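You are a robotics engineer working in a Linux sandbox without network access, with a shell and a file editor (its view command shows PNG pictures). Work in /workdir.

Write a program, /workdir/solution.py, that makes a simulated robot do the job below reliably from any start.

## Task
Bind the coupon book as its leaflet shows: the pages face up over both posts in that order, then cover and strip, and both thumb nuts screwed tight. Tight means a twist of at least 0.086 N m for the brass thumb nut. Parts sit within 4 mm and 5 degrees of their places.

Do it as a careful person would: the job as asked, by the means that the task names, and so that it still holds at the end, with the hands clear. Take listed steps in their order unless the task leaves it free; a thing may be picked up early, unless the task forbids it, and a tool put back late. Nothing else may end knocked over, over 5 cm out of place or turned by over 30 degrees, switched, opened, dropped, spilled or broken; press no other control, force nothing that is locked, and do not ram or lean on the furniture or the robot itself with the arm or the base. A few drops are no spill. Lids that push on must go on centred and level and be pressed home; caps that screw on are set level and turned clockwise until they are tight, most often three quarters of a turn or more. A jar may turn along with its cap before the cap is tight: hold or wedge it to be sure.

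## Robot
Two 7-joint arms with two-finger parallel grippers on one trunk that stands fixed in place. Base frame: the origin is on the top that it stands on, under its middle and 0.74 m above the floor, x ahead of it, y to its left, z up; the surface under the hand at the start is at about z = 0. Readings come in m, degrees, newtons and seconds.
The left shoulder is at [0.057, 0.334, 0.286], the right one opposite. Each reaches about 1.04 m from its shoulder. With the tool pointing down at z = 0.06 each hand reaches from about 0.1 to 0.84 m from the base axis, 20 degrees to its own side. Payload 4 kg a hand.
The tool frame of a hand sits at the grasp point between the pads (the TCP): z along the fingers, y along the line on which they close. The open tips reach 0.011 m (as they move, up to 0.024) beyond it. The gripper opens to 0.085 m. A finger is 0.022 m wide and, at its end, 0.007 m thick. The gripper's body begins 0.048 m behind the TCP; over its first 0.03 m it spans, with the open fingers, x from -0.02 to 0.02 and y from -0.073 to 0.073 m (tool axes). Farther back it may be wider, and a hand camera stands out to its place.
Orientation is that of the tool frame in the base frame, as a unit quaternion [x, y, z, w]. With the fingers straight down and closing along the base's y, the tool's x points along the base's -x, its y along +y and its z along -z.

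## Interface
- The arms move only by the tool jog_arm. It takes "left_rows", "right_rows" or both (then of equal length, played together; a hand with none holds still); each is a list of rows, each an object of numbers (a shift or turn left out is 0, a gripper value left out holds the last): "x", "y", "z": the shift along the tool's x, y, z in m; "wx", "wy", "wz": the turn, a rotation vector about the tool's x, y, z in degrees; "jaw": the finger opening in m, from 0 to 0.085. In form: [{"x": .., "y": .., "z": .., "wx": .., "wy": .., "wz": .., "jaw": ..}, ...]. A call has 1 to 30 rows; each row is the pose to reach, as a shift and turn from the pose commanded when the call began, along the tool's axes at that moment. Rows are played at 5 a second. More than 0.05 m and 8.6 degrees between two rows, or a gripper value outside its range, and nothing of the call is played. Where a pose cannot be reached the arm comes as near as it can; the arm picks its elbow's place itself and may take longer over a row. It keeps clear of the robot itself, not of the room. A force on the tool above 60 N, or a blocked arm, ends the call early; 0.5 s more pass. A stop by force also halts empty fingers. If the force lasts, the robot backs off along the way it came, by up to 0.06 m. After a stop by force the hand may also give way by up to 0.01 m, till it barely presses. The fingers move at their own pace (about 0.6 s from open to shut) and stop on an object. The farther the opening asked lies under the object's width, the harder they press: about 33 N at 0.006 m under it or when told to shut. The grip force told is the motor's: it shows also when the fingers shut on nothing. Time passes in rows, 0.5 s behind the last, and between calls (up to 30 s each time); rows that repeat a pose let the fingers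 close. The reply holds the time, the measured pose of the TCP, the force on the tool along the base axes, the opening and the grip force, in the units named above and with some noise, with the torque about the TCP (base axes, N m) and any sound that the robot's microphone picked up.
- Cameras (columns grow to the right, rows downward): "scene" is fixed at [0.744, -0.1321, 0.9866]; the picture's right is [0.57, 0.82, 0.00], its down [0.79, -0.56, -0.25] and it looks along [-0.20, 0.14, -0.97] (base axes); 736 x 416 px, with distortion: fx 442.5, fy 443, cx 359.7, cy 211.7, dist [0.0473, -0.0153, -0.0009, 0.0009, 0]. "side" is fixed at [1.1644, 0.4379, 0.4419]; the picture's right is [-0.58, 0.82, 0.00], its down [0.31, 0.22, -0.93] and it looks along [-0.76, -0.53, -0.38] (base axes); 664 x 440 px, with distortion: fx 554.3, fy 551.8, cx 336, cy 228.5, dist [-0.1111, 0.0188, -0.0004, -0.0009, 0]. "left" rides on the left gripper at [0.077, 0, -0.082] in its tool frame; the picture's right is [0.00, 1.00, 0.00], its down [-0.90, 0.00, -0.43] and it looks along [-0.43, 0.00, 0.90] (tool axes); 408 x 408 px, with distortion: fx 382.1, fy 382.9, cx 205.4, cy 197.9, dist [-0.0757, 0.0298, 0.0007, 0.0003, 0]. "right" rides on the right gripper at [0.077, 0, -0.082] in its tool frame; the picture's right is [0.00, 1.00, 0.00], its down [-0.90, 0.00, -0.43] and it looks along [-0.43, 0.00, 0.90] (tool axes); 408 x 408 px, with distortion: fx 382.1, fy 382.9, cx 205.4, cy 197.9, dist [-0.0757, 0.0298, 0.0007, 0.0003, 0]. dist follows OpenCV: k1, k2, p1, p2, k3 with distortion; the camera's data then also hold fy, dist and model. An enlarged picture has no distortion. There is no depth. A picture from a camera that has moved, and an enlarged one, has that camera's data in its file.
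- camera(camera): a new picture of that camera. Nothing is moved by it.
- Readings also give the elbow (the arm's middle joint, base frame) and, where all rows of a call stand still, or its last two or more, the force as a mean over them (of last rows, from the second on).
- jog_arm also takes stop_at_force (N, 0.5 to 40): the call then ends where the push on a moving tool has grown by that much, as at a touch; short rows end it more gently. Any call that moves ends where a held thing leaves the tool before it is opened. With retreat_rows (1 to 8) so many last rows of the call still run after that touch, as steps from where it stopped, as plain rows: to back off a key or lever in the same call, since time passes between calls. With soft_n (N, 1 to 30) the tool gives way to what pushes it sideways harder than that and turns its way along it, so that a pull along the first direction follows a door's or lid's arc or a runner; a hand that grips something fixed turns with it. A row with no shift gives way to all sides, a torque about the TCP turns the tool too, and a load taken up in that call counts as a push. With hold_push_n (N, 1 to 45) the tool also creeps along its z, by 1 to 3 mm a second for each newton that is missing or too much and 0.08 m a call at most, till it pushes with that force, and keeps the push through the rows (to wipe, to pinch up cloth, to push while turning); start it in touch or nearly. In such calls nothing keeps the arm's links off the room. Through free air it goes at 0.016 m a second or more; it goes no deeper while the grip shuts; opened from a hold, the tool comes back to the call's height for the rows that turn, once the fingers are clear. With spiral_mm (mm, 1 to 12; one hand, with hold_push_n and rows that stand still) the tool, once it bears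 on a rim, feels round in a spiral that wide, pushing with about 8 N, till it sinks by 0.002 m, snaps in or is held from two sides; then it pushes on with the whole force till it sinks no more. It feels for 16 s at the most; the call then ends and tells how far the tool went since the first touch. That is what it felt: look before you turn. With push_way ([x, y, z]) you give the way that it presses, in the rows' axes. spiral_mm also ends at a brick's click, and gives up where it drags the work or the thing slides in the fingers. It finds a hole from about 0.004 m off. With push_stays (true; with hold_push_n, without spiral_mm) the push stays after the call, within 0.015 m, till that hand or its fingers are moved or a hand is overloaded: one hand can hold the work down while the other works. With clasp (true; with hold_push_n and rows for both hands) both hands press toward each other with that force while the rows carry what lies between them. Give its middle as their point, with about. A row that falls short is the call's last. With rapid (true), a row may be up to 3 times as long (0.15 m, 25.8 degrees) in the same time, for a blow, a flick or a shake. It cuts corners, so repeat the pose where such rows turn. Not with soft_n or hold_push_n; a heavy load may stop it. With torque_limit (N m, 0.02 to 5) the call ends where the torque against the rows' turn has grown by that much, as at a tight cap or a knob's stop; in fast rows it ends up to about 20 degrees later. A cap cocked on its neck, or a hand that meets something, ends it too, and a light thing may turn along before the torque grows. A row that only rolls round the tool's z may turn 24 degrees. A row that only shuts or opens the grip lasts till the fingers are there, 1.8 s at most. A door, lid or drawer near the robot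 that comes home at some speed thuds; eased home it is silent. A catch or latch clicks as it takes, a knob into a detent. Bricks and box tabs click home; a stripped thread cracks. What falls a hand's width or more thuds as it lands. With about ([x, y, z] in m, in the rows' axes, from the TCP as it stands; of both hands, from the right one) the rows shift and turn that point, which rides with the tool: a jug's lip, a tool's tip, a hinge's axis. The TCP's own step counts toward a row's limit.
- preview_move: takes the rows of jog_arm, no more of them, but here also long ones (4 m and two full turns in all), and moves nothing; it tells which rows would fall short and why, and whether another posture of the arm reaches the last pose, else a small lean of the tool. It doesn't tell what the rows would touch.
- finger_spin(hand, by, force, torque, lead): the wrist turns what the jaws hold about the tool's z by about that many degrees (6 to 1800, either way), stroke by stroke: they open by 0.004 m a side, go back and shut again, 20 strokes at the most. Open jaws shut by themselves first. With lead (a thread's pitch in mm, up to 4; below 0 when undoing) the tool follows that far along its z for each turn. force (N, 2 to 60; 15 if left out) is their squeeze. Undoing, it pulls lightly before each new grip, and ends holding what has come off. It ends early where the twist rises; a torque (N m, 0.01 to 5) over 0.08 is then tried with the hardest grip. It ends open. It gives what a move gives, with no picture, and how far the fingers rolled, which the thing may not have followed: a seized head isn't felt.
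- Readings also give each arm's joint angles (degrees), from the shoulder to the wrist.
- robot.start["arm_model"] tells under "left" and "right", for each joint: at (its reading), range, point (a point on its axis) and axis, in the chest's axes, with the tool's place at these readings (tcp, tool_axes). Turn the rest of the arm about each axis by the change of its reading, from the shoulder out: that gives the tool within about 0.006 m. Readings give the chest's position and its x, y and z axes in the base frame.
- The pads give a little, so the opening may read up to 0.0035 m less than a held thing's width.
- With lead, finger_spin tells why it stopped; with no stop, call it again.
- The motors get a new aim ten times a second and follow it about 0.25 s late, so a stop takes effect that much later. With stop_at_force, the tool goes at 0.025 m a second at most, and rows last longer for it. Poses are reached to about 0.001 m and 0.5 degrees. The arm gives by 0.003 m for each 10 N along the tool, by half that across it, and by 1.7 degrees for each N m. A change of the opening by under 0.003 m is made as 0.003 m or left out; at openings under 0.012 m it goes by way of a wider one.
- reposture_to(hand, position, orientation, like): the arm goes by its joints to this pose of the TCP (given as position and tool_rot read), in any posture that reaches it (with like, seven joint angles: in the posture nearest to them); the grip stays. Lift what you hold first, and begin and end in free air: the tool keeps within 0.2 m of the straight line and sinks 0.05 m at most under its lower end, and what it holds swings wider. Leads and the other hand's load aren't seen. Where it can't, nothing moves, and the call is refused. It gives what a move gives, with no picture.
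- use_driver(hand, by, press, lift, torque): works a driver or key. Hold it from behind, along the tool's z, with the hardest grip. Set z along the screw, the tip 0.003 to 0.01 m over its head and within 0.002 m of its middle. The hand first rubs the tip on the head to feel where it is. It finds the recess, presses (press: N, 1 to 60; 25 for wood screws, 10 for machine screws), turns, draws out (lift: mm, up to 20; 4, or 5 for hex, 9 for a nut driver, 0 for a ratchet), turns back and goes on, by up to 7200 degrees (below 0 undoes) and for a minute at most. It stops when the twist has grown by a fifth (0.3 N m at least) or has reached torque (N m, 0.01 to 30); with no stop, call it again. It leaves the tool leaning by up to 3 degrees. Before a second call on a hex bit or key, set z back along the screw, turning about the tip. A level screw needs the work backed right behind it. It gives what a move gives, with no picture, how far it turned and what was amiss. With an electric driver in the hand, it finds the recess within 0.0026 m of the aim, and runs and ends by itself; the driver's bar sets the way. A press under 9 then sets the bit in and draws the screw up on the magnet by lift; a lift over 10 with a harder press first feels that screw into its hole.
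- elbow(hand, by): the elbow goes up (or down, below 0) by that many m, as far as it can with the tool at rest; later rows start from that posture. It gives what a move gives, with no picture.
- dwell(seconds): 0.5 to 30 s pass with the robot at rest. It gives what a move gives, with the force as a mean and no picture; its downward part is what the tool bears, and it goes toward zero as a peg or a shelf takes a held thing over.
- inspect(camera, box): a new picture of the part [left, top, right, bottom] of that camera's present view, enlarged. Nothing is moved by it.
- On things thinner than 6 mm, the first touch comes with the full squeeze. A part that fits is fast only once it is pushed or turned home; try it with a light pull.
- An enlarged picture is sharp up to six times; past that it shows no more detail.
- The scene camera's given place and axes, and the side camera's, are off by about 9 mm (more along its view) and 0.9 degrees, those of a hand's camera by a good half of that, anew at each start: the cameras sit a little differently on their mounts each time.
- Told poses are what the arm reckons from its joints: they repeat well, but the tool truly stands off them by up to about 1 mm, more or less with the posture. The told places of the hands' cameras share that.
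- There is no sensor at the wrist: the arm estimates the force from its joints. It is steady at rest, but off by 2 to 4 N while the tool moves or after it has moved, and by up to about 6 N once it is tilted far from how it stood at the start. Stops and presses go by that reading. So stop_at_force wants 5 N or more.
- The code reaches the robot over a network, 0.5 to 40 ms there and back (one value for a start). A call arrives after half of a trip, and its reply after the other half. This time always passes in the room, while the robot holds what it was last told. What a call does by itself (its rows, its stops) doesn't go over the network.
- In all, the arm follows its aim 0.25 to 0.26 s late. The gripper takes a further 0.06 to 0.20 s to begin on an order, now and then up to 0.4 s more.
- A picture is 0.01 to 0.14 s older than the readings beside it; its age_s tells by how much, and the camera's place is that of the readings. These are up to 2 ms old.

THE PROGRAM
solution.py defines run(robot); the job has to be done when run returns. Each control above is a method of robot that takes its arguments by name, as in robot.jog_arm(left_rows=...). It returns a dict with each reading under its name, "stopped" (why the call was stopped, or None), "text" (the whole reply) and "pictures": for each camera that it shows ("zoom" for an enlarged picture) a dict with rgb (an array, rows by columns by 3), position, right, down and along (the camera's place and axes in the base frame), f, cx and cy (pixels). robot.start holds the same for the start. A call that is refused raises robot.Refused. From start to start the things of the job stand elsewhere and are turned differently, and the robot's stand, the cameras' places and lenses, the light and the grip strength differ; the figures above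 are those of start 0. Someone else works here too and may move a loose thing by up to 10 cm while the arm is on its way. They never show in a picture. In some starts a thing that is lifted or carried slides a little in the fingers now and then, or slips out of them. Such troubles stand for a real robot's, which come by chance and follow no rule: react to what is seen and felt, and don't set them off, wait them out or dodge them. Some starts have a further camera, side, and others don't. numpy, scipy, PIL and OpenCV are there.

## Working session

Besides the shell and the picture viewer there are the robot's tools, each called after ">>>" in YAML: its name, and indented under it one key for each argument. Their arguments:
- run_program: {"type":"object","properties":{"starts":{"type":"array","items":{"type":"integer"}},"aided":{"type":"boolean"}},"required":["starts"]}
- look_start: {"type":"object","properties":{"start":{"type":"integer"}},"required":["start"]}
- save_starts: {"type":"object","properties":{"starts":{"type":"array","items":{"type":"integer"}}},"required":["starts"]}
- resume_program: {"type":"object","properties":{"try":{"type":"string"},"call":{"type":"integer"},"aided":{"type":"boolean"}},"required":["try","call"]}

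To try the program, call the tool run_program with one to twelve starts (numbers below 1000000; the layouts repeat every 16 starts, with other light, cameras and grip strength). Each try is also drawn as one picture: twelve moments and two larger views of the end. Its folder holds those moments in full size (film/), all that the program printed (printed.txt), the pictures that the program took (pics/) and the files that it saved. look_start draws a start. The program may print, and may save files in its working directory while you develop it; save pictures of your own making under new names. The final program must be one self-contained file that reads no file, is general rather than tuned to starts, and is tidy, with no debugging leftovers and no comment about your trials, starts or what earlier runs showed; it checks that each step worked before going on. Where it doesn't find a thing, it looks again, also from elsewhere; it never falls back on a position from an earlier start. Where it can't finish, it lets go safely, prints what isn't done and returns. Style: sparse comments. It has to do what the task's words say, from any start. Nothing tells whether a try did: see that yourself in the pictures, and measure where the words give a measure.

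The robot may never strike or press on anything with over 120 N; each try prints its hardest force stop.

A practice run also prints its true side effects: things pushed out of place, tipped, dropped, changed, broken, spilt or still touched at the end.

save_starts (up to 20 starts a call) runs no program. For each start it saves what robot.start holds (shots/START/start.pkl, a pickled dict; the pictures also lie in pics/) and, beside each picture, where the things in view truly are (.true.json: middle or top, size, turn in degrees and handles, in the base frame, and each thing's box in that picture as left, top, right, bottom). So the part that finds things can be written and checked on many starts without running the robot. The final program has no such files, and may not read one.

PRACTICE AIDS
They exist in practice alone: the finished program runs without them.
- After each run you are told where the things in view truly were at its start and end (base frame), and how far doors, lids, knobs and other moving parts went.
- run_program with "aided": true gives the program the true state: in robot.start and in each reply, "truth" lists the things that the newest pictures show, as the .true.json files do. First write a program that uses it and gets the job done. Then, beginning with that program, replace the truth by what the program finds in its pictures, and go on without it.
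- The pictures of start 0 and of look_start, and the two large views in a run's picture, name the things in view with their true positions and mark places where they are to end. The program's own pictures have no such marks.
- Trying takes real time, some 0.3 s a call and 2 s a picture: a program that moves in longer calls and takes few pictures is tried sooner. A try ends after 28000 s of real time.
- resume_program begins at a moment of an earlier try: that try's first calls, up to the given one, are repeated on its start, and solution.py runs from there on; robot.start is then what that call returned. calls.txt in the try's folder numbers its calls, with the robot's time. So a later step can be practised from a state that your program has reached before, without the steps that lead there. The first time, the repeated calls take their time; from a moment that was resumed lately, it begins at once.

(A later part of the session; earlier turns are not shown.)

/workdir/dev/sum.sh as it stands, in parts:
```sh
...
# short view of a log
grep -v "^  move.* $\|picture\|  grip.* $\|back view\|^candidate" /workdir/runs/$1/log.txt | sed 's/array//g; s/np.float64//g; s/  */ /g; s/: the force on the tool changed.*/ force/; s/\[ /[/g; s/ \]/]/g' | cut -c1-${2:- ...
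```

```bash
cd /workdir; for r in runs/023_*; do echo "== $r"; cat $r/printed.txt | head -5; grep WATCH $r/log.txt | cut -c1-220; grep "^spin\|^sunk\|^search" $r/log.txt | sed 's/array//g; s/np.float64//g; s/  */ /g' | cut -c1-200 | tail -14; done 2>&1 | head -230
```

```text
== runs/023_start49
sunk 12.079 holes [-0.13 0.74]
sunk 15.036 holes [ 1.03 -0.14]
sunk 2.808
spin 720 0.12 720.0 None [424. 97.5 64.3] 0.413 [28.8, 55.7, -40.9, 78.3, -141.7, -60.4, -77.1] 574.6
spin 720 0.12 720.0 None [423.7 98.1 65.2] 0.512 [29.3, 55.5, -40.6, 78.3, -141.5, -60.6, -77.3] 628.5
spin 720 0.12 680.0 the twist at the wrist rose to the torque asked for [423.8 98.2 63.3] 0.573 [25.5, 58.9, -49.9, 78.7, -132.5, -64.1, -51.1] 689.7
spin 60 0.16 18.0 the twist at the wrist rose to the torque asked for [425.1 97.1 65.6] 0.229 [18.7, 71.2, -74.4, 78.3, -111.7, -79.5, 67.0] 707.1
sunk 2.877
spin 720 0.12 720.0 None [397.1 71. 65.1] 0.895 [28.2, 51.6, -39.0, 86.5, -143.7, -56.1, -78.3] 829.5
spin 720 0.12 720.0 None [397.3 71.3 64.3] 0.344 [27.8, 51.7, -40.1, 87.2, -142.0, -55.7, -79.4] 882.7
spin 720 0.12 720.0 None [397.2 70.5 64.3] 0.802 [27.8, 51.8, -40.2, 87.0, -141.8, -56.2, -79.5] 936.6
spin 720 0.12 2.0 the twist at the wrist rose to the torque asked for [397.6 69.9 65.4] 0.413 [14.6, 74.9, -83.1, 87.6, -105.1, -84.0, 65.5] 953.8
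spin 60 0.16 13.0 the twist at the wrist rose to the torque asked for [396.3 70.2 64.9] 0.413 [14.5, 74.3, -82.2, 87.6, -106.2, -82.8, 51.3] 968.9
spin 90 0.12 2.0 the twist at the wrist rose to the torque asked for [424.7 97.1 65.7] 0.115 [17.9, 76.2, -82.6, 78.0, -105.2, -85.8, 81.1] 999.6
== runs/023_start52
sunk 7.078 holes [0.47 0.81]
sunk 12.399 holes [-0.55 -0.62]
sunk 15.76 holes [ 0.79 -0.65]
sunk 4.428
spin 720 0.12 720.0 None [396.6 -70.7 64.9] 0.486 [17.3, 63.6, -66.2, 88.0, -118.7, -69.3, 106.1] 619.7
spin 720 0.12 720.0 None [398.2 -71.7 64.4] 0.668 [17.4, 63.4, -65.6, 87.7, -119.3, -68.8, 106.6] 672.8
spin 720 0.12 681.0 the twist at the wrist rose to the torque asked for [396.6 -71.4 63.3] 0.363 [21.1, 58.5, -55.9, 87.1, -127.6, -63.6, 59.0] 734.1
spin 60 0.16 2.0 the twist at the wrist rose to the torque asked for [396.3 -71.4 65.5] 0.363 [33.1, 48.2, -29.2, 87.6, -152.6, -51.7, -38.7] 748.9
sunk 3.496
spin 720 0.12 720.0 None [424.7 -98.7 65.9] 0.229 [20.4, 67.1, -66.9, 77.8, -118.3, -74.5, 110.6] 860.9
spin 720 0.12 720.0 None [424.7 -98.3 65.8] 0.115 [20.5, 66.4, -65.8, 78.1, -119.3, -73.5, 110.5] 913.8
spin 720 0.12 681.0 the twist at the wrist rose to the torque asked for [423.6 -97.7 64. ] 0.256 [22.1, 63.4, -59.8, 78.4, -124.2, -69.7, 78.9] 974.9
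spin 60 0.16 2.0 the twist at the wrist rose to the torque asked for [422.8 -97.9 65.4] 0.229 [33.8, 52.2, -30.3, 78.9, -151.3, -56.6, -41.3] 991.5
spin 90 0.12 2.0 the twist at the wrist rose to the torque asked for [396.7 -72. 65.1] 0.229 [25.9, 52.8, -44.0, 87.6, -138.3, -56.8, -53.8] 1014.0
== runs/023_start55
sunk 14.525 holes [-0.55 -0.18]
sunk 6.987 holes [0.18 0.28]
sunk 15.489 holes [ 0.14 -0.23]
sunk 2.737
spin 720 0.12 720.0 None [397.2 -71.1 64.5] 0.256 [17.3, 64.2, -66.6, 87.2, -118.9, -70.2, 105.9] 635.3
spin 720 0.12 720.0 None [396.4 -71.4 64.3] 0.513 [17.4, 63.7, -65.8, 87.4, -119.8, -69.3, 106.1] 689.0
spin 720 0.12 691.0 the twist at the wrist rose to the torque asked for [396.6 -70.7 63.9] 0.512 [19.4, 61.1, -60.8, 86.8, -123.8, -67.0, 83.4] 750.1
spin 60 0.16 18.0 the twist at the wrist rose to the torque asked for [398.1 -72.3 65.6] 0.115 [31.9, 48.9, -31.7, 87.4, -149.9, -52.4, -26.2] 767.6
sunk 3.486
spin 720 0.12 720.0 None [423.7 -97.3 62.5] 1.032 [10.9, 40.7, -33.0, 108.0, -145.8, -40.8, -81.6] 879.5
spin 720 0.12 720.0 None [423.4 -97.6 64.1] 0.573 [8.0, 42.0, -36.5, 107.1, -145.0, -42.8, -81.5] 932.9
spin 720 0.12 680.0 the twist at the wrist rose to the torque asked for [424. -97.3 64.6] 0.413 [2.5, 46.3, -47.6, 106.8, -133.8, -48.5, -58.7] 992.8
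spin 60 0.16 12.0 the twist at the wrist rose to the torque asked for [423.1 -97.3 65.6] 0.115 [-8.6, 64.9, -76.8, 106.5, -111.6, -71.4, 51.0] 1009.3
spin 90 0.12 2.0 the twist at the wrist rose to the torque asked for [397. -71.9 66.1] 0.162 [-4.7, 66.1, -78.8, 107.8, -110.3, -72.9, 66.2] 1035.4
== runs/023_start56
sunk 14.167 holes [0.13 0.03]
sunk 13.116 holes [-0.38 0.81]
sunk 7.362 holes [-0.59 -0.52]
sunk 2.672
spin 720 0.12 720.0 None [380.5 119.1 64.5] 0.324 [-7.3, 52.6, -65.2, 115.5, -119.7, -56.0, 93.8] 598.4
spin 720 0.12 720.0 None [380.5 118.7 63.8] 0.473 [-6.4, 51.7, -63.8, 115.5, -120.4, -55.1, 93.9] 651.3
spin 720 0.12 692.0 the twist at the wrist rose to the torque asked for [379.5 119.1 64.9] 0.725 [-3.7, 47.2, -57.6, 116.3, -124.3, -49.5, 73.3] 712.9
spin 60 0.16 21.0 the twist at the wrist rose to the torque asked for [380.3 118.6 65.1] 0.162 [12.4, 35.8, -29.6, 116.2, -150.0, -35.7, -20.9] 729.8
sunk 3.701
spin 720 0.12 720.0 None [380.1 80.6 65.6] 0.486 [-2.3, 54.5, -65.8, 111.6, -119.7, -58.0, 95.6] 837.3
spin 720 0.12 720.0 None [379.5 81.1 65. ] 0.668 [-1.6, 52.8, -63.7, 112.4, -120.4, -55.7, 95.7] 890.6
spin 720 0.12 691.0 the twist at the wrist rose to the torque asked for [379.8 80.5 64.2] 0.256 [4.4, 46.1, -51.8, 111.8, -130.0, -48.1, 50.8] 951.3
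spin 60 0.16 11.0 the twist at the wrist rose to the torque asked for [379. 80.6 65.8] 0.115 [20.3, 36.3, -25.2, 112.6, -154.7, -36.3, -37.2] 966.4
spin 90 0.12 2.0 the twist at the wrist rose to the torque asked for [378.9 117.9 65.3] 0.459 [15.3, 34.9, -26.0, 116.4, -153.2, -34.7, -51.3] 986.2
== runs/023_start59
sunk 7.271 holes [0.22 0.42]
sunk 7.56 holes [-0.07 0.02]
sunk 14.72 holes [-0.64 -0.58]
sunk 2.274
spin 720 0.12 720.0 None [360.9 -36. 63.7] 0.162 [14.8, 60.1, -65.9, 98.2, -119.1, -65.1, 101.0] 572.4
spin 720 0.12 720.0 None [360.6 -35.7 63.8] 0.584 [15.3, 58.9, -64.3, 98.7, -119.8, -63.6, 101.3] 625.9
spin 720 0.12 700.0 the twist at the wrist rose to the torque asked for [361. -35.6 64. ] 0.649 [16.7, 57.1, -61.1, 98.1, -122.8, -62.0, 86.0] 688.1
spin 60 0.16 60.0 None [360.2 -34.7 65.3] 0.256 [25.5, 47.0, -40.7, 98.5, -141.4, -49.8, -26.9] 707.9
sunk 3.484
spin 720 0.12 720.0 None [387.3 -61.7 63.8] 0.617 [17.1, 63.4, -66.5, 89.6, -119.0, -69.9, 104.7] 824.3
spin 720 0.12 720.0 None [387.7 -62.4 64.3] 0.895 [17.6, 62.7, -65.0, 89.0, -120.5, -69.2, 105.9] 876.9
spin 720 0.12 701.0 the twist at the wrist rose to the torque asked for [387.8 -62.3 64. ] 0.324 [17.7, 61.5, -63.3, 89.7, -121.7, -67.2, 98.1] 940.8
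spin 60 0.16 2.0 the twist at the wrist rose to the torque asked for [387.4 -62.3 65.1] 0.162 [34.3, 46.4, -26.6, 90.5, -154.7, -49.4, -40.3] 957.0
spin 90 0.12 2.0 the twist at the wrist rose to the torque asked for [360. -34.7 65.3] 0.162 [24.9, 47.4, -41.9, 98.6, -140.2, -50.2, -60.0] 980.9
== runs/023_start60
sunk 13.809 holes [-0.15 -0.15]
sunk 14.374 holes [ 0.04 -0.49]
sunk 3.2
spin 720 0.12 720.0 None [381. -81.1 65. ] 0.648 [13.5, 39.1, -34.7, 112.1, -146.5, -39.2, -81.6] 565.6
spin 720 0.12 720.0 None [380.8 -81.1 65.3] 0.473 [12.2, 39.8, -37.0, 111.8, -144.3, -40.5, -83.3] 619.1
spin 720 0.12 681.0 the twist at the wrist rose to the torque asked for [380.7 -81.5 64.5] 0.362 [6.2, 44.4, -48.1, 111.6, -133.5, -46.1, -60.1] 679.7
spin 60 0.16 22.0 the twist at the wrist rose to the torque asked for [382. -82.1 65.6] 0.162 [-5.6, 66.1, -80.0, 111.4, -109.4, -73.1, 38.2] 696.8
sunk 3.893
spin 720 0.12 720.0 None [ 380.8 -119.5 65.3] 0.229 [8.7, 37.2, -34.7, 116.0, -145.6, -37.4, -83.4] 813.4
spin 720 0.12 720.0 None [ 380.4 -119.5 66.1] 0.648 [9.3, 37.1, -34.1, 115.6, -146.7, -37.8, -81.8] 866.5
spin 720 0.12 720.0 None [ 380. -118.6 65.1] 0.472 [9.1, 37.3, -35.0, 116.1, -144.6, -37.6, -84.0] 919.8
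spin 720 0.12 2.0 the twist at the wrist rose to the torque asked for [ 381.2 -119.5 65. ] 0.473 [-11.8, 72.3, -87.9, 116.0, -104.8, -80.7, 48.8] 936.7
spin 60 0.16 2.0 the twist at the wrist rose to the torque asked for [ 380.9 -119.4 65.6] 0.162 [-11.8, 71.8, -87.4, 115.4, -105.7, -80.1, 53.8] 950.1
spin 90 0.12 2.0 the twist at the wrist rose to the torque asked for [381. -81. 65.6] 0.229 [-6.2, 72.2, -86.7, 111.6, -105.4, -80.5, 60.7] 979.5
== runs/023_start61
sunk 13.082 holes [ 0.4 -0.66]
sunk 7.402 holes [0.67 0.08]
sunk 7.603 holes [-0.49 -0.27]
sunk 4.098
spin 720 0.12 720.0 None [423.8 99.1 64.1] 0.688 [29.3, 55.2, -40.5, 79.2, -140.9, -59.5, -77.3] 737.8
spin 720 0.12 720.0 None [423.6 98.6 64.3] 0.229 [28.6, 55.9, -41.6, 78.4, -141.0, -60.4, -77.0] 791.6
spin 720 0.12 704.0 the twist at the wrist rose to the torque asked for [423.8 98.7 63.9] 0.834 [24.8, 60.3, -52.1, 77.4, -131.8, -66.2, -41.5] 853.9
spin 60 0.16 2.0 the twist at the wrist rose to the torque asked for [426.2 98.7 65.7] 0.324 [18.4, 74.6, -79.9, 77.7, -107.0, -84.0, 75.4] 869.2
sunk 2.884
spin 720 0.12 720.0 None [396.5 72.2 64.7] 0.413 [28.1, 51.5, -39.7, 87.4, -142.1, -55.4, -80.2] 990.0
spin 720 0.12 720.0 None [396.8 71.4 64. ] 0.573 [27.1, 52.0, -40.6, 87.2, -142.2, -55.6, -79.1] 1043.8
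spin 720 0.12 701.0 the twist at the wrist rose to the torque asked for [397.2 71.6 65. ] 0.458 [25.4, 53.7, -45.5, 87.0, -136.9, -58.3, -72.4] 1105.7
spin 60 0.16 60.0 None [397.5 72.1 65.6] 0.362 [17.6, 64.2, -66.8, 87.1, -118.4, -70.7, 61.5] 1127.3
spin 90 0.12 12.0 the twist at the wrist rose to the torque asked for [424.1 98.7 65.4] 0.162 [20.1, 67.2, -67.4, 78.2, -118.0, -74.3, 76.2] 1159.9
== runs/023_start62
sunk 14.869 holes [1.34 0.18]
sunk 7.325 holes [-0.7 1.17]
sunk 7.683 holes [0.23 0.65]
sunk 3.412
spin 720 0.12 720.0 None [423.3 98. 64. ] 0.472 [29.3, 55.6, -40.4, 78.2, -141.8, -60.6, -77.2] 591.4
spin 720 0.12 720.0 None [423.2 98.6 63. ] 0.413 [29.1, 55.9, -40.9, 78.1, -141.4, -60.7, -76.8] 645.2
spin 720 0.12 700.0 the twist at the wrist rose to the torque asked for [422.6 98.9 62.9] 0.873 [27.0, 57.5, -46.5, 79.1, -135.2, -62.2, -64.9] 707.2
spin 60 0.16 60.0 None [423.6 97.7 64.5] 0.324 [20.1, 66.7, -66.2, 78.5, -119.1, -73.2, 69.8] 727.5
sunk 3.886
spin 720 0.12 720.0 None [396.5 70.9 64. ] 0.688 [28.5, 51.5, -39.1, 87.0, -142.8, -55.7, -78.9] 852.0
spin 720 0.12 720.0 None [396.3 70.7 64.3] 0.584 [27.3, 51.8, -40.3, 87.2, -142.5, -55.6, -78.3] 905.7
spin 720 0.12 681.0 the twist at the wrist rose to the torque asked for [396. 72. 63.8] 0.413 [23.0, 56.3, -51.4, 87.0, -131.8, -61.1, -48.8] 966.2
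spin 60 0.16 2.0 the twist at the wrist rose to the torque asked for [395.2 72.2 65.5] 0.324 [15.6, 70.4, -76.7, 87.5, -110.4, -78.2, 67.2] 982.1
spin 90 0.12 2.0 the twist at the wrist rose to the torque asked for [421.3 98. 65.3] 0.229 [18.6, 72.4, -76.3, 78.3, -110.5, -80.8, 83.1] 1014.8
== runs/023_start63
sunk 13.929 holes [ 0.05 -0.13]
sunk 7.401 holes [0.59 0.41]
sunk 15.02 holes [ 0.07 -0.46]
sunk 3.504
spin 720 0.12 720.0 None [380.4 119.4 64.1] 0.648 [-7.5, 51.8, -64.7, 116.6, -118.9, -54.4, 93.1] 620.2
spin 720 0.12 720.0 None [380.8 119.2 64.3] 0.459 [-6.2, 51.0, -63.1, 115.6, -120.8, -54.4, 94.4] 672.8
spin 720 0.12 685.0 the twist at the wrist rose to the torque asked for [380.3 118.6 63.5] 0.413 [-0.5, 44.0, -50.7, 115.6, -131.0, -45.1, 45.8] 732.9
spin 60 0.16 2.0 the twist at the wrist rose to the torque asked for [380.6 119.1 65.5] 0.344 [17.4, 33.9, -21.8, 116.6, -158.3, -33.2, -36.7] 748.1
sunk 3.62
spin 720 0.12 720.0 None [380.9 80.8 62.5] 0.256 [-1.5, 53.7, -64.1, 111.8, -119.9, -56.6, 96.0] 918.3
spin 720 0.12 720.0 None [380.7 81.4 63.4] 0.734 [-1.1, 52.4, -62.8, 112.5, -120.3, -55.0, 95.1] 971.1
spin 720 0.12 681.0 the twist at the wrist rose to the torque asked for [379.9 80.5 64.7] 0.162 [2.1, 48.6, -56.4, 111.7, -126.3, -51.1, 69.6] 1032.6
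spin 60 0.16 3.0 the twist at the wrist rose to the torque asked for [381.3 80.6 65.8] 0.0 [19.5, 36.7, -26.1, 112.1, -154.1, -37.0, -41.7] 1048.4
spin 90 0.12 2.0 the twist at the wrist rose to the torque asked for [381. 119.3 65.5] 0.162 [12.3, 35.5, -29.3, 116.5, -150.4, -35.0, -44.7] 1069.6
== runs/023_start74
sunk 12.833 holes [ 0.43 -0.09]
sunk 14.929 holes [0.66 0.1 ]
sunk 3.393
spin 720 0.12 720.0 None [423.9 98.8 65. ] 0.584 [29.2, 55.2, -40.7, 79.0, -141.0, -59.8, -77.9] 573.3
spin 720 0.12 720.0 None [423.3 98. 63.7] 0.256 [28.9, 55.4, -40.8, 79.0, -141.3, -59.7, -77.7] 626.4
spin 720 0.12 720.0 None [424.1 98.3 65.1] 0.324 [28.9, 55.7, -41.0, 78.2, -141.5, -60.6, -76.5] 680.1
spin 720 0.12 2.0 the twist at the wrist rose to the torque asked for [423.1 98.3 65.8] 0.256 [18.2, 73.9, -79.0, 78.6, -107.8, -82.7, 66.8] 697.6
spin 60 0.16 47.0 the twist at the wrist rose to the torque asked for [423.9 98.1 65.4] 0.458 [18.3, 72.9, -77.1, 77.9, -110.1, -81.3, 57.7] 714.9
sunk 3.065
spin 720 0.12 720.0 None [397.3 71.4 64.5] 0.573 [27.4, 51.3, -39.4, 87.7, -143.2, -54.3, -78.7] 901.0
spin 720 0.12 720.0 None [396.8 71. 64. ] 0.584 [26.9, 52.0, -41.0, 87.4, -141.9, -55.5, -79.7] 954.8
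spin 720 0.12 688.0 the twist at the wrist rose to the torque asked for [397.8 70.9 63.7] 0.584 [18.1, 63.2, -64.9, 87.4, -119.5, -69.2, 22.6] 1023.9
spin 60 0.16 2.0 the twist at the wrist rose to the torque asked for [396.9 71. 65.6] 0.256 [15.1, 71.8, -78.7, 87.3, -109.0, -79.9, 73.3] 1038.2
spin 90 0.12 2.0 the twist at the wrist rose to the torque asked for [422.9 98.3 65.6] 0.256 [18.3, 72.8, -77.3, 78.6, -109.5, -81.3, 82.5] 1070.9
```

```bash
cd /workdir; cat dev/t_arm.py; python3 dev/t_arm.py 023; ls runs/023_start61 | grep -v '^v[0-9]'
```

```text
exec(open('/workdir/dev/load.py').read())
import json, re, glob, sys
def chain(model, q):
    T = np.eye(4); pts = []
    for at, p, a, angle in zip(model['at'], model['point'], model['axis'], q):
        pts.append(apply(T, p))
        T = T @ shift(*p) @ twist(np.r_[0, 0, 0, np.array(a) * np.radians(angle - at)]) @ shift(*-np.array(p))
    return np.array(pts + [apply(T, model['tcp'])]) + [0, 0, 0.2858]
def leaflet(s):
    th = json.load(open(f'/workdir/shots/{s % 16}/pics/000_scene.true.json'))['things']
    l = [t for t in th if 'leaflet' in t['name']][0]
    return level(l['centre'], 0, l['yaw'] + 90) @ shift(-0.0965) @ turn('y', 27)
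def gap(pts, L):
    out = []
    for a, b in zip(pts[1:-1], pts[2:]):
        p = apply(inverse(L), a + np.linspace(0, 1, 20)[:, None] * (b - a))
        q = np.clip(p, [0, -0.21, 0], [0, 0.21, 0.297])
        out.append(np.linalg.norm(p - q, axis=1).min())
    return np.array(out)
if __name__ == '__main__':
  for log in sorted(sum((glob.glob(f'/workdir/runs/{r}*/log.txt') for r in sys.argv[1:]), [])):
    s = int(log.split('start')[1].split('/')[0]); st = pickle.load(open(f'/workdir/shots/{s % 16}/start.pkl', 'rb')); L = leaflet(s)
    rows = []
    for line in open(log):
        m = re.match(r'\s+move (\w+) \[([^\]]*)\].* q \[([^\]]*)\] (\S+)', line)
        if m:
            q = np.array(m.group(3).split(), float)
            rows.append((gap(chain(st['arm_model'][m.group(1)], q), L), m.group(1), m.group(2), q, m.group(4)))
    print(log.split('/')[-2], s % 16)
    for part in (slice(0, 2), slice(2, 4), slice(4, 6)):
        g, *rest = min(rows, key=lambda r: r[0][part].min())
        print('    ', np.round(g * 1000), *rest)
023_start49 1
     [ 98. 103. 213. 322. 319. 272.] left 653.74 150.7   30.21 [  -4.   68.  -52.   64. -129.  -69.   -2.] 191.2
     [141. 161. 206. 211. 175. 112.] left 539.77 263.74  30.23 [ -22.   57.  -52.   97. -126.  -55.   -9.] 345.2
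     [435. 447. 334. 251. 173. 110.] right 228.94 -47.76  29.37 [  34.   39.  -34.  128. -132.  -27. -149.] 302.7
023_start52 4
     [121. 121. 197. 283. 277. 226.] right  655.79 -153.4    29.94 [  -4.   69.  -52.   63. -129.  -70.    3.] 139.6
     [184. 191. 184. 184. 141.  87.] right  541.4  -266.55   28.85 [ -23.   58.  -53.   97. -125.  -55.   -5.] 304.3
     [180. 192. 188. 187. 128.  64.] right  471.52 -196.61   29.94 [ -14.   52.  -50.  108. -124.  -48.  -25.] 222.5
023_start55 7
     [ 94.  94. 192. 300. 308. 276.] right 530.47  33.28  32.55 [   1.   72.  -67.   78. -123.  -61.   38.] 519.9
     [100.  97. 157. 216. 189. 124.] right 423.78 -98.23  65.86 [ -10.   75.  -88.  107. -104.  -84.   67.] 937.4
     [406. 412. 300. 216. 139.  73.] left 296.1  -20.39  30.11 [  31.   46.  -38.  110. -136.  -39. -140.] 101.0
023_start56 8
     [ 94. 167. 356. 362. 294. 242.] left 505.75 -26.9   30.76 [  19.   59.  -40.   77. -140.  -58.  -68.] 417.4
     [119. 224. 264. 223. 146.  81.] left 344.83 226.3   30.01 [  -7.   38.  -37.  132. -125.  -27.  -74.] 103.0
     [ 99. 176. 262. 226. 147.  81.] left 344.63 -22.79  30.17 [  25.   50.  -40.  104. -136.  -44.  -86.] 243.4
023_start59 11
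     [122. 122. 206. 280. 272. 220.] right  620.39 -118.39   29.87 [  -2.   67.  -53.   70. -128.  -67.   -4.] 143.4
     [173. 185. 178. 178. 128.  64.] right  505.39 -231.27   29.09 [ -20.   57.  -55.  103. -122.  -54.  -14.] 309.5
     [173. 185. 178. 178. 128.  64.] right  505.39 -231.27   29.09 [ -20.   57.  -55.  103. -122.  -54.  -14.] 309.5
023_start60 12
     [ 74. 159. 358. 428. 391. 353.] right 618.06 -42.6   28.43 [   5.   71.  -58.   62. -123.  -72.   26.] 439.7
     [199. 256. 262. 215. 137.  71.] left 345.12 118.23  29.69 [   7.   44.  -43.  123. -126.  -35.  -93.] 337.3
     [199. 256. 262. 215. 137.  71.] left 345.12 118.23  29.69 [   7.   44.  -43.  123. -126.  -35.  -93.] 337.3
023_start61 13
     [ 50.  49. 167. 336. 370. 332.] left 818.92 255.23  85.   [  11.   83.  -53.    1. -116.  -91.   84.] 525.4
     [128. 126. 162. 246. 326. 326.] left 817.78 244.69  77.9  [ -14.   72.  -61.   57. -109.  -57.  106.] 521.5
     [174. 230. 223. 189. 107.  43.] left 427.54 229.49  85.   [  -9.   34.  -33.  116. -151.  -38.  -98.] 470.1
023_start62 14
     [113. 113. 203. 301. 296. 246.] left 653.05 149.36  30.17 [  -4.   68.  -51.   64. -129.  -69.   -2.] 191.9
     [168. 176. 194. 196. 156.  92.] left 539.05 262.81  30.27 [ -22.   57.  -52.   97. -126.  -55.  -10.] 342.7
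     [404. 412. 295. 210. 132.  67.] right 227.21 -46.89  31.24 [  35.   38.  -34.  128. -132.  -27. -150.] 298.5
023_start63 15
     [108. 175. 363. 419. 407. 385.] left 651.48 -10.29  84.94 [  14.   69.  -60.   57. -111.  -76.  101.] 795.1
     [161. 225. 253. 214. 134.  66.] right  344.89 -121.65   33.38 [   4.   45.  -46.  122. -126.  -38.  -85.] 315.2
     [161. 225. 253. 214. 134.  66.] right  344.89 -121.65   33.38 [   4.   45.  -46.  122. -126.  -38.  -85.] 315.2
023_start74 10
     [ 91. 101. 220. 333. 331. 285.] left 652.84 149.61  29.75 [  -4.   68.  -52.   64. -129.  -69.   -2.] 191.4
     [384. 382. 216. 119. 119. 198.] right  284.57 -219.18   26.38 [  39.   73.  -42.  111. -124.  -95.  -23.] 790.0
     [126. 158. 228. 230. 181. 119.] left 473.53 198.29  32.56 [ -14.   53.  -51.  108. -124.  -49.  -19.] 105.0
calls.txt
film
film.png
log.txt
pics
printed.txt
solution.py
```

```bash
cd /workdir; grep -n "" runs/023_start61/log.txt | awk -F: '$1>0' | sed 's/array//g; s/np.float64//g; s/  */ /g' | awk '/grasp red page/{f=1} f' | cut -c1-220 | sed -n 1,175p
```

```text
240:grasp red page [539.7 263.51 32.3 ] 137.835 0.394 room 3.958 roll 33.858 of 13 (0.056, 0.3, None)
241: move left [539.7 263.62 48.3 ] miss [ 0.04 0.78 -1.1 ] [-0.36 -0.03 -0.03] F [0.5, 1.0, 0.0] jaw 0.067 0.0 q [ -23. 56. -54. 97. -128. -56. -8.] 323.1 
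242: picture 49
243:still there [-0.13 0.17 -0.08] 0.851
244: move left [539.57 263.66 29.53] miss [-0.14 -0.21 -0.83] [-0.32 0.08 -0.03] F [0.0, -1.0, -0.7] jaw 0.067 0.1 q [ -22. 57. -52. 97. -126. -54. -9.] 326.7 
245: move left [539.57 263.68 32.3 ] miss [-0.12 -0.19 0.11] [-0.32 0.08 -0.03] F [-1.0, -1.2, -1.6] jaw 0.067 0.0 q [ -23. 57. -52. 97. -126. -54. -9.] 327.4 
246: grip 0.05 -> 0.056 17.7 [-0.9, -1.2, -1.4] 
247: move left [539.57 263.68 47.3 ] miss [ 0.68 -0.65 -0.19] [-0.32 0.08 0.08] F [1.0, 2.5, 0.8] jaw 0.056 17.3 q [ -23. 56. -53. 96. -128. -56. -8.] 330.1 
248: move left [433.13 62.08 73.67] miss [-0.25 0.08 0.63] [-0.21 0.14 -0.14] F [1.7, 0.6, 0.5] jaw 0.056 17.4 q [ 3. 50. -54. 101. -131. -55. -32.] 334.4 
249: picture 50
250: picture 51
251:held red page [-40.51 -0.12 13.36] [-1.66 0.18 0.22] 0.915 (0, 0, 0) was [-40.17 0. 13.73]
252:around back [-0.21 -0.22 -0.09] 0.014 0.723 (0, 0)
253: move left [424.79 70.91 67.14] miss [-0.21 -0.1 -0.83] [-0.32 0.13 -0.18] F [2.7, 0.6, 0.6] jaw 0.056 17.6 q [ 1. 51. -54. 104. -131. -53. -32.] 337.3 
254: move left [424.79 70.91 64.14] miss [-0.13 -0.15 -0.13] [-0.27 0.24 -0.18] F [2.2, 0.7, -0.2] jaw 0.056 17.8 q [ 1. 51. -54. 104. -131. -52. -33.] 338.0 
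255: move left [424.79 70.91 61.64] miss [-0.27 0. 0.17] [-0.38 0.28 -0.18] F [1.4, 0.5, -0.6] jaw 0.056 17.7 q [ 1. 51. -54. 104. -130. -52. -33.] 338.7 
256: move left [424.79 70.91 46.21] miss [0.65 0.22 0.38] [-0.38 0.28 -0.18] F [1.1, 1.1, -0.5] jaw 0.056 18.1 q [ 2. 52. -52. 104. -129. -50. -34.] 341.2 
257: picture 52
258:held red page [-40.61 -0.09 13.91] [-1.77 0.3 0.33] 0.781 (0, 0, 0) was [-40.51 -0.12 13.36]
259:sunk 13.082 holes [ 0.4 -0.66]
260: grip 0.066 -> 0.066 0.1 [1.0, 1.2, -0.6] 
261: move left [425.24 71.47 71.2 ] miss [0.59 0.23 0.19] [-0.23 0.35 -0.18] F [0.8, 0.5, -1.9] jaw 0.066 0.0 q [ 1. 50. -55. 103. -132. -53. -32.] 344.9 
262: move left [431.92 63.11 85. ] miss [ 0.21 -0.19 0.4 ] [-0.15 -0.06 -0.06] F [1.2, 0.9, 0.8] jaw 0.085 0.1 q [ 3. 49. -55. 100. -132. -57. -31.] 345.8 
263: picture 53
264:sheet red page [452.74 42.05 24.91] 134.934 0.2 0.857
265:seated red page [ 0.43 0.22 -0.11 0.33 0.22 -0.24] 0.2
266:candidate cover 1.09 [ 444.53 -126.18 16. ] 138.0
267:candidate cover 0.57 [532.53 277.82 16. ] -132.0
268:candidate cover 0.54 [612.53 185.82 16. ] -156.0
269: move left [360. 470. 380.] miss [ 1.74 -0.12 -0.5 ] [-0.09 -0.13 -0.42] F [2.9, -0.6, -1.6] jaw 0.085 0.1 q [ -79. 8. -62. 89. -173. -87. -2.] 354.4 
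270: move right [473.48 20.92 200. ] miss [-0.47 -0.35 -0.3 ] [ 0.11 -0.04 0.19] F [-0.2, 1.1, -0.1] jaw 0.085 0.1 q [ 17. 44. -47. 74. -148. -75. -108.] 359.0 
271: move right [ 444.53 -126.18 130. ] miss [ 0.72 -0.21 0.6 ] [0.23 0.28 0.16] F [0.2, 3.0, 1.5] jaw 0.085 0.2 q [ -3. 38. -48. 103. -146. -54. -101.] 361.1 
272: picture 54
273:sheet cover [ 443.92 -125.37 19.68] 137.113 0.112 0.909
274:grasp cover [410.24 -94.07 33.93] 137.113 0.112 room 6.994 roll -77.072 of 16 (0.056, 0.0, None)
275: move right [410.27 -94.08 49.93] miss [ 0.19 -0.28 0.37] [0.03 0.35 0.69] F [0.2, 1.6, 0.5] jaw 0.067 0.1 q [ 7. 44. -41. 109. -137. -42. -115.] 364.8 
276: picture 55
277:still there [ 0.09 0.27 -0.39] 0.955
278: move right [410.33 -93.81 31.16] miss [ 0.5 -0.6 -0.57] [0.14 0.31 0.69] F [1.9, 2.5, 1.2] jaw 0.067 0.0 q [ 9. 46. -38. 110. -135. -40. -117.] 369.1 
279: move right [410.33 -93.81 33.93] miss [ 0.19 -0.19 -0.53] [0.14 0.31 0.69] F [-0.2, -0.2, -0.7] jaw 0.067 0.1 q [ 8. 46. -39. 110. -135. -40. -117.] 369.9 
280: grip 0.05 -> 0.056 17.3 [-0.4, 0.8, -1.9] 
281: move right [410.33 -93.81 48.93] miss [ 0.06 -0.48 0.07] [0.14 0.31 0.18] F [-0.5, 1.4, -1.6] jaw 0.056 17.7 q [ 8. 44. -40. 109. -137. -42. -116.] 372.5 
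282: move right [429.71 65.75 74.24] miss [-0.9 0.53 -0.63] [0.29 0.13 0.41] F [-1.4, 1.6, 1.3] jaw 0.056 17.8 q [ 25. 52. -41. 84. -142. -58. -120.] 376.2 
283: picture 56
284: picture 57
285:held cover [-45.67 -0.06 13.58] [-0.64 0.23 0.57] 0.908 (0, 0, 0) was [-45.7 0. 14.07]
286:around back [ 0.17 -0.08 0.39] 0.027 0.748 (0, 0)
287: move right [421.12 74.25 68.3 ] miss [ 0.09 0.12 -0.6 ] [0.24 0.3 0.43] F [0.8, 0.8, 1.4] jaw 0.056 17.8 q [ 27. 53. -40. 83. -142. -59. -120.] 379.1 
288: move right [421.12 74.25 65.3 ] miss [0.23 0.41 0.3 ] [0.13 0.35 0.28] F [0.2, 1.3, 1.3] jaw 0.056 17.4 q [ 27. 54. -40. 83. -142. -58. -120.] 379.8 
289: move right [421.12 74.25 62.8 ] miss [ 0.09 -0.02 -0.9 ] [0.13 0.35 0.28] F [0.9, -0.2, 0.6] jaw 0.056 17.8 q [ 27. 54. -40. 83. -141. -58. -121.] 380.5 
290: move right [421.12 74.25 47.6 ] miss [ 0.52 -0.88 5.5 ] [0.13 0.35 0.43] F [-0.4, 0.5, 1.7] jaw 0.056 17.3 q [ 27. 55. -40. 83. -141. -57. -121.] 383.1 stopped in row 10 (right hand): the force on the tool changed b
291: picture 58
292:held cover [-45.68 -0.23 14.14] [-0.77 0.56 0.25] 0.916 (0, 0, 0) was [-45.67 -0.06 13.58]
293:sunk 7.402 holes [0.67 0.08]
294: grip 0.066 -> 0.066 0.0 [-0.3, 0.9, 0.9] 
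295: move right [422.07 74.93 78.1 ] miss [-0.6 0.06 -0.09] [ 0.11 -0.04 -0.15] F [-0.8, 1.0, -2.8] jaw 0.066 0.1 q [ 27. 53. -41. 82. -142. -60. -120.] 386.8 
296: move right [432.41 63.32 85. ] miss [-0.21 0.09 0.2 ] [-0. -0. 0.08] F [-1.5, 2.3, -1.8] jaw 0.085 0.1 q [ 24. 52. -41. 83. -143. -60. -119.] 387.7 
297: picture 59
298:sheet cover [454.25 43.32 26.96] 135.725 0.23 0.935
299:seated cover [ 0.62 -0.59 -0.6 0.21 -0.6 -0.45] 0.23
300: move right [ 360. -470. 380.] miss [ 0.19 1.11 -1.3 ] [ 0.21 -0.15 -0.15] F [1.6, 3.5, 0.3] jaw 0.085 0.1 q [ -76. 7. -56. 89. -175. -87. -1.] 395.0 
301: picture 60
302: picture 61
303: picture 62
304:candidate strip 1.39 [516.78 -67.43 16. ] 150.0
305:candidate strip 0.45 [426.78 218.82 16. ] 150.0
306:candidate strip 0.42 [938.48 196.38 16. ] 130.0
307:candidate strip 0.4 [400.53 193.82 16. ] 150.0
308:candidate strip 0.39 [454.28 245.07 16. ] 150.0
309:candidate strip 0.33 [490.98 281.38 16. ] 120.0
310:candidate strip 0.32 [489.73 -23.62 16. ] 130.0
311:candidate strip 0.32 [510.08 -36.24 16. ] 50.0
312:candidate nut 0.75 [ 298.83 -232.49 16. ] 0.0
313:candidate nut 0.73 [580.53 -82.43 16. ] 0.0
314:candidate nut 0.37 [498.83 -18.74 16. ] 0.0
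315:candidate nut 0.17 [386.78 67.57 16. ] 0.0
316: move right [473.48 20.92 200. ] miss [-0.33 0.22 -0.8 ] [-0. -0. 0.04] F [-2.1, 1.2, 1.6] jaw 0.085 0.2 q [ 17. 44. -47. 74. -148. -74. -109.] 403.4 
317: move right [534.39 -85.17 120. ] miss [-0.46 1.07 -0.5 ] [ 0.11 -0.04 0.04] F [-0.2, 4.1, -1.3] jaw 0.085 0.0 q [ 3. 49. -45. 83. -144. -63. -100.] 405.3 
318: picture 63
319:small strip [((1.54), ([513.03, -68.68, 14. ])), ((0.39), ([526.78, -41.18, 14. ])), ((0.33), ([503.03, -97.43, 14. ]))]
320: move right [513.86 -78.64 85. ] miss [-0.1 0.65 -0.7 ] [-0.32 -0.01 0. ] F [0.6, 0.6, 0.0] jaw 0.085 0.0 q [ 10. 47. -33. 88. -151. -54. -137.] 408.9 
321: picture 64
322: move right [508.97 -76.34 85. ] miss [-0.17 -0.44 -0.4 ] [0.34 0.12 0.15] F [0.0, 1.1, -0.2] jaw 0.085 0.0 q [ -4. 62. -68. 88. -121. -71. 4.] 414.9 
323: move right [504.81 -74.38 85. ] miss [ 0.4 0.5 -0.7] [-0.14 0.08 0.13] F [0.3, 2.0, 0.0] jaw 0.085 0.0 q [ -6. 74. -86. 89. -106. -86. 134.] 419.3 
324: picture 65
325: move right [517.14 -61.82 85. ] miss [-0.48 -0.81 -0.3 ] [ 0.05 -0.1 -0.26] F [0.0, 0.7, -1.6] jaw 0.085 0.0 q [ -1. 61. -64. 85. -124. -70. -19.] 425.4 
326: move right [527.61 -51.14 85. ] miss [-0.12 0.9 0.09] [-0.4 -0.1 0. ] F [1.0, 0.7, -1.1] jaw 0.085 0.1 q [ 12. 50. -35. 82. -150. -58. -138.] 429.7 
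327: picture 66
328: move right [ 360. -470. 380.] miss [ 0.4 1.35 -0.6 ] [-0.06 -0.34 -0.39] F [0.2, 3.1, 0.2] jaw 0.085 0.1 q [ -83. 9. -67. 89. -172. -88. -4.] 437.4 
329: move left [473.48 20.92 200. ] miss [-0.94 2.41 -0.41] [-0.3 -0.12 -0.32] F [0.5, 0.0, 1.2] jaw 0.085 0.0 q [ 6. 47. -60. 80. -140. -76. -22.] 441.7 
330: move left [444.39 201.08 120. ] miss [-0.7 1.25 -0.41] [-0.26 -0.02 -0.32] F [1.2, -0.4, -0.1] jaw 0.085 0.0 q [ -21. 43. -62. 109. -134. -57. -16.] 443.8 
331: picture 67
332:small strip [((0.48), ([421.78, 221.32, 14. ])), ((0.39), ([376.78, 171.32, 14. ])), ((0.38), ([445.53, 241.32, 14. ])), ((0.32), ([399.28, 200.07, 14. ]))]
333: move left [422.61 211.36 85. ] miss [ 0.75 1.47 -0.51] [-0.33 0.15 -0.48] F [1.8, -1.5, 1.0] jaw 0.085 0.1 q [ -24. 51. -68. 115. -122. -58. 12.] 447.4 
334: picture 68
335: move left [431.74 220.41 85. ] miss [-1.26 0.84 -0.51] [-0.01 -0.23 -0.51] F [1.6, 0.3, -0.6] jaw 0.085 0.2 q [ -17. 40. -49. 114. -137. -46. -52.] 451.6 
336: picture 69
337:fit strip [412.23 214.84 12.06] -126.802 47.105 [0.46]
338: move left [413.56 215.62 85. ] miss [1.42 0.35 0.09] [-0.18 0.18 -0.23] F [2.9, -0.3, -0.6] jaw 0.085 0.1 q [ -28. 59. -79. 117. -115. -68. 64.] 462.3 
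339: picture 70
340: move left [424.92 226.89 85. ] miss [-1.24 0.55 -0. ] [ 0.13 -0.1 -0.23] F [0.8, 1.9, 0.7] jaw 0.085 0.0 q [ -14. 37. -43. 116. -142. -42. -70.] 468.4 
341: move left [427.54 229.49 85. ] miss [-0.99 -0.7 -0.4 ] [-0.15 -0.21 -0.52] F [1.1, -0.5, 0.4] jaw 0.085 0.1 q [ -9. 34. -33. 116. -151. -38. -98.] 470.1 
342: picture 71
343:fit strip [432.31 225.62 5.7 ] -135.217 89.436 [0.51]
344: move left [446.36 231.36 85. ] miss [ 0.24 1.48 -0.21] [-0.49 0.14 -0.16] F [-0.3, 0.9, 0.0] jaw 0.085 0.0 q [ -27. 52. -68. 112. -123. -60. 18.] 481.9 
345: picture 72
346: move left [455.49 240.41 85. ] miss [-0.8 0.9 -0.61] [-0.02 -0.34 -0.51] F [0.3, 0.2, -1.2] jaw 0.085 0.0 q [ -20. 42. -50. 111. -136. -48. -48.] 486.3 
347: picture 73
348:fit strip [434.83 241.55 11.99] -139.756 25.254 [0.41]
349: move left [798.02 205.95 109.98] miss [ 1.26 3.37 -1.11] [-0.15 0.19 -0.31] F [-1.1, -0.4, 1.0] jaw 0.085 0.0 q [ -10. 64. -52. 61. -120. -53. 5.] 498.1 
350: picture 74
351:small strip [((0.6), ([955.98, 235.13, 14. ])), ((0.38), ([984.73, 245.13, 14. ]))]
352: move left [817.46 242.02 77.9 ] miss [ 2.83 2.58 -1.35] [-0.28 0.28 -0.08] F [0.8, 0.9, 1.0] jaw 0.085 0.2 q [ -13. 70. -56. 58. -114. -54. 47.] 502.3 
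353: picture 75
354: move left [818.43 250.42 77.9 ] miss [-0.99 3.75 -1.36] [-0.28 0.02 -0.22] F [-1.9, -0.9, 1.1] jaw 0.085 0.1 q [ -11. 66. -46. 58. -124. -50. -29.] 507.8 
355: picture 76
356:fit strip [957.55 221.72 7.84] -173.876 155.086 [0.34]
357: move left [817.78 244.69 77.9 ] miss [ 3.71 -2.2 -1.4 ] [ 0.06 0.37 -0.51] F [-0.1, 0.0, 0.3] jaw 0.085 0.1 q [ -14. 72. -61. 57. -109. -57. 106.] 521.5 
358: picture 77
359: move left [818.92 255.23 85. ] miss [10.01 2.12 1.91] [ 17.08 -17.74 -113.32] F [0.8, 0.2, 0.7] jaw 0.085 0.0 q [ 11. 83. -53. 1. -116. -91. 84.] 525.4 
360: picture 78
361: move left [818.7 252.93 77.9 ] miss [-0.2 0.79 -1.62] [-0.24 -0.2 -0.51] F [2.0, -0.4, 0.8] jaw 0.085 0.0 q [ -14. 71. -58. 57. -112. -56. 48.] 528.9 
362: picture 79
363: move left [819.51 261. 77.9 ] miss [-0.76 0.53 -1.09] [ 0.17 0.11 -0.44] F [1.5, -0.5, 0.2] jaw 0.085 0.0 q [ -12. 67. -48. 58. -122. -51. -30.] 534.4 
364: picture 80
365:fit strip [967.45 229.48 8.46] -161.665 71.666 [0.38]
366: move left [418.14 176.08 120. ] miss [-1.88 -0.39 -1.51] [ 0.47 -0.07 -0.06] F [1.7, -0.2, -1.1] jaw 0.085 0.1 q [ -18. 43. -64. 112. -132. -56. -24.] 545.3 
367: picture 81
368:small strip [((0.36), ([398.03, 198.82, 14. ])), ((0.32), ([365.53, 160.07, 14. ]))]
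369: move left [398.86 188.86 85. ] miss [-1.37 0.35 -2.4 ] [-0.08 -0.08 -0.32] F [1.3, -0.5, 1.0] jaw 0.085 0.0 q [ -21. 51. -69. 118. -121. -57. 5.] 548.9 
370: picture 82
371: move left [407.99 197.91 85. ] miss [-0.87 -1.8 -2.11] [ 0.35 0.1 -0.28] F [1.9, -0.6, -1.3] jaw 0.085 0.1 q [ -14. 40. -51. 118. -134. -45. -60.] 553.4 
372: picture 83
373: move left [366.36 150.11 85. ] miss [-1.37 1.06 -2.1 ] [ 0.09 -0.24 -0.48] F [1.6, -1.2, 1.0] jaw 0.085 0.0 q [ -14. 50. -70. 120. -121. -56. -4.] 557.6 
374: picture 84
375: move left [375.49 159.16 85. ] miss [-0.77 -1.86 -1.91] [ 0.34 -0.13 -0.4 ] F [0.5, 0.5, 0.3] jaw 0.085 0.0 q [ -7. 38. -51. 120. -135. -43. -67.] 561.9 
376: picture 85
377:fit strip [346.62 143.36 11.14] -137.218 119.671 [0.5]
378: move left [360. 470. 380.] miss [ 0.68 -0.39 -0.7 ] [ 0.04 -0.23 -0.08] F [1.0, -0.8, -1.4] jaw 0.085 0.1 q [ -90. 17. -85. 89. -163. -90. -15.] 576.3 
379: picture 86
380: picture 87
381: picture 88
382:candidate strip 1.48 [ 443.03 -121.18 16. ] 150.0
383:candidate strip 0.44 [934.73 192.63 16. ] 130.0
384:candidate strip 0.41 [449.28 241.32 16. ] 150.0
385:candidate strip 0.41 [469.73 261.38 16. ] 150.0
386:candidate strip 0.37 [426.78 220.07 16. ] 150.0
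387:candidate strip 0.36 [460.08 -97.49 16. ] 130.0
388:candidate strip 0.35 [492.23 286.38 16. ] 120.0
389:candidate strip 0.32 [489.73 -24.87 16. ] 130.0
390:candidate strip 0.31 [ 420.08 -143.74 16. ] 120.0
391:candidate nut 0.74 [580.53 -82.43 16. ] 0.0
392:candidate nut 0.74 [ 297.58 -233.74 16. ] 0.0
393:candidate nut 0.37 [498.83 -18.74 16. ] 0.0
394:candidate nut 0.17 [386.78 67.57 16. ] 0.0
395: move right [473.48 20.92 200. ] miss [ 0.03 0.71 -0.8 ] [-0.03 -0.36 0.04] F [0.5, 3.2, 1.5] jaw 0.085 0.0 q [ 16. 45. -48. 74. -148. -75. -109.] 585.7 
396: move right [ 460.64 -138.92 120. ] miss [-0.74 1.85 -1. ] [ 0.12 -0.3 0.19] F [1.6, 1.3, -0.1] jaw 0.085 0.0 q [ -6. 41. -48. 102. -144. -54. -103.] 587.8 
397: picture 89
398:small strip [((1.47), ([ 439.28, -121.18, 14. ])), ((0.35), ([453.03, -93.68, 14. ])), ((0.34), ([ 429.28, -149.93, 14. ]))]
399: move right [ 440.11 -131.14 85. ] miss [ 0.12 0.52 -0.5 ] [-0.08 -0.08 -0.32] F [1.2, 2.6, 1.1] jaw 0.085 0.1 q [ 4. 38. -34. 107. -150. -44. -141.] 591.2 
400: picture 90
401: move right [ 449.24 -122.09 85. ] miss [-1.23 0.13 -0.2 ] [ 0.11 -0.12 -0.17] F [0.8, -0.1, 0.1] jaw 0.085 0.0 q [ -6. 48. -55. 104. -132. -55. -76.] 595.5 
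402: picture 91
403:fit strip [ 440.72 -118.62 13.38] -123.848 0.288 [0.86]
404:grasp strip [ 440.63 -118.6 31.05] 146.151 0.288 room 2.146 roll -63.161 of 10 (0.056, 0.0, None)
405: move right [ 440.52 -118.58 53.05] miss [-0.84 -0.13 -1.25] [-0.17 -0.49 -0.09] F [1.3, 1.5, 0.8] jaw 0.067 0.1 q [ 0. 47. -45. 107. -135. -46. -103.] 599.1 
406: picture 92
407:still there [ 0.21 -0.03 -0.57] 0.967
408: move right [ 440.86 -118.64 28.28] miss [-0.21 0.69 0.11] [-0.25 -0.34 0.02] F [0.7, 2.1, 0.7] jaw 0.067 0.0 q [ 1. 49. -43. 107. -132. -44. -106.] 603.1 
409: move right [ 440.84 -118.64 31.05] miss [-0.08 0.49 -0.05] [-0.14 -0.38 -0.09] F [-0.8, 2.2, 0.4] jaw 0.067 0.1 q [ 1. 49. -43. 107. -132. -44. -105.] 603.9 
410: grip 0.05 -> 0.056 18.1 [-1.1, 2.2, 0.5] 
411: move right [ 440.84 -118.64 46.05] miss [-0.28 -0.34 0.55] [-0.14 -0.38 -0.09] F [-0.5, 2.5, -2.9] jaw 0.056 17.9 q [ 0. 48. -44. 107. -134. -46. -104.] 606.5 
412: move right [419.63 76.11 80.62] miss [ 0.05 0.38 -0.02] [-0.04 -0.05 -0.05] F [-0.5, 1.2, 1.1] jaw 0.056 18.5 q [ 26. 53. -43. 82. -142. -60. -121.] 610.4 
413: picture 93
414:held strip [-0.66 0.43 18.42] [ 0.02 -0.31 0.05] 0.909 (0, 0, 0) was [-0.2 0. 17.62]
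```

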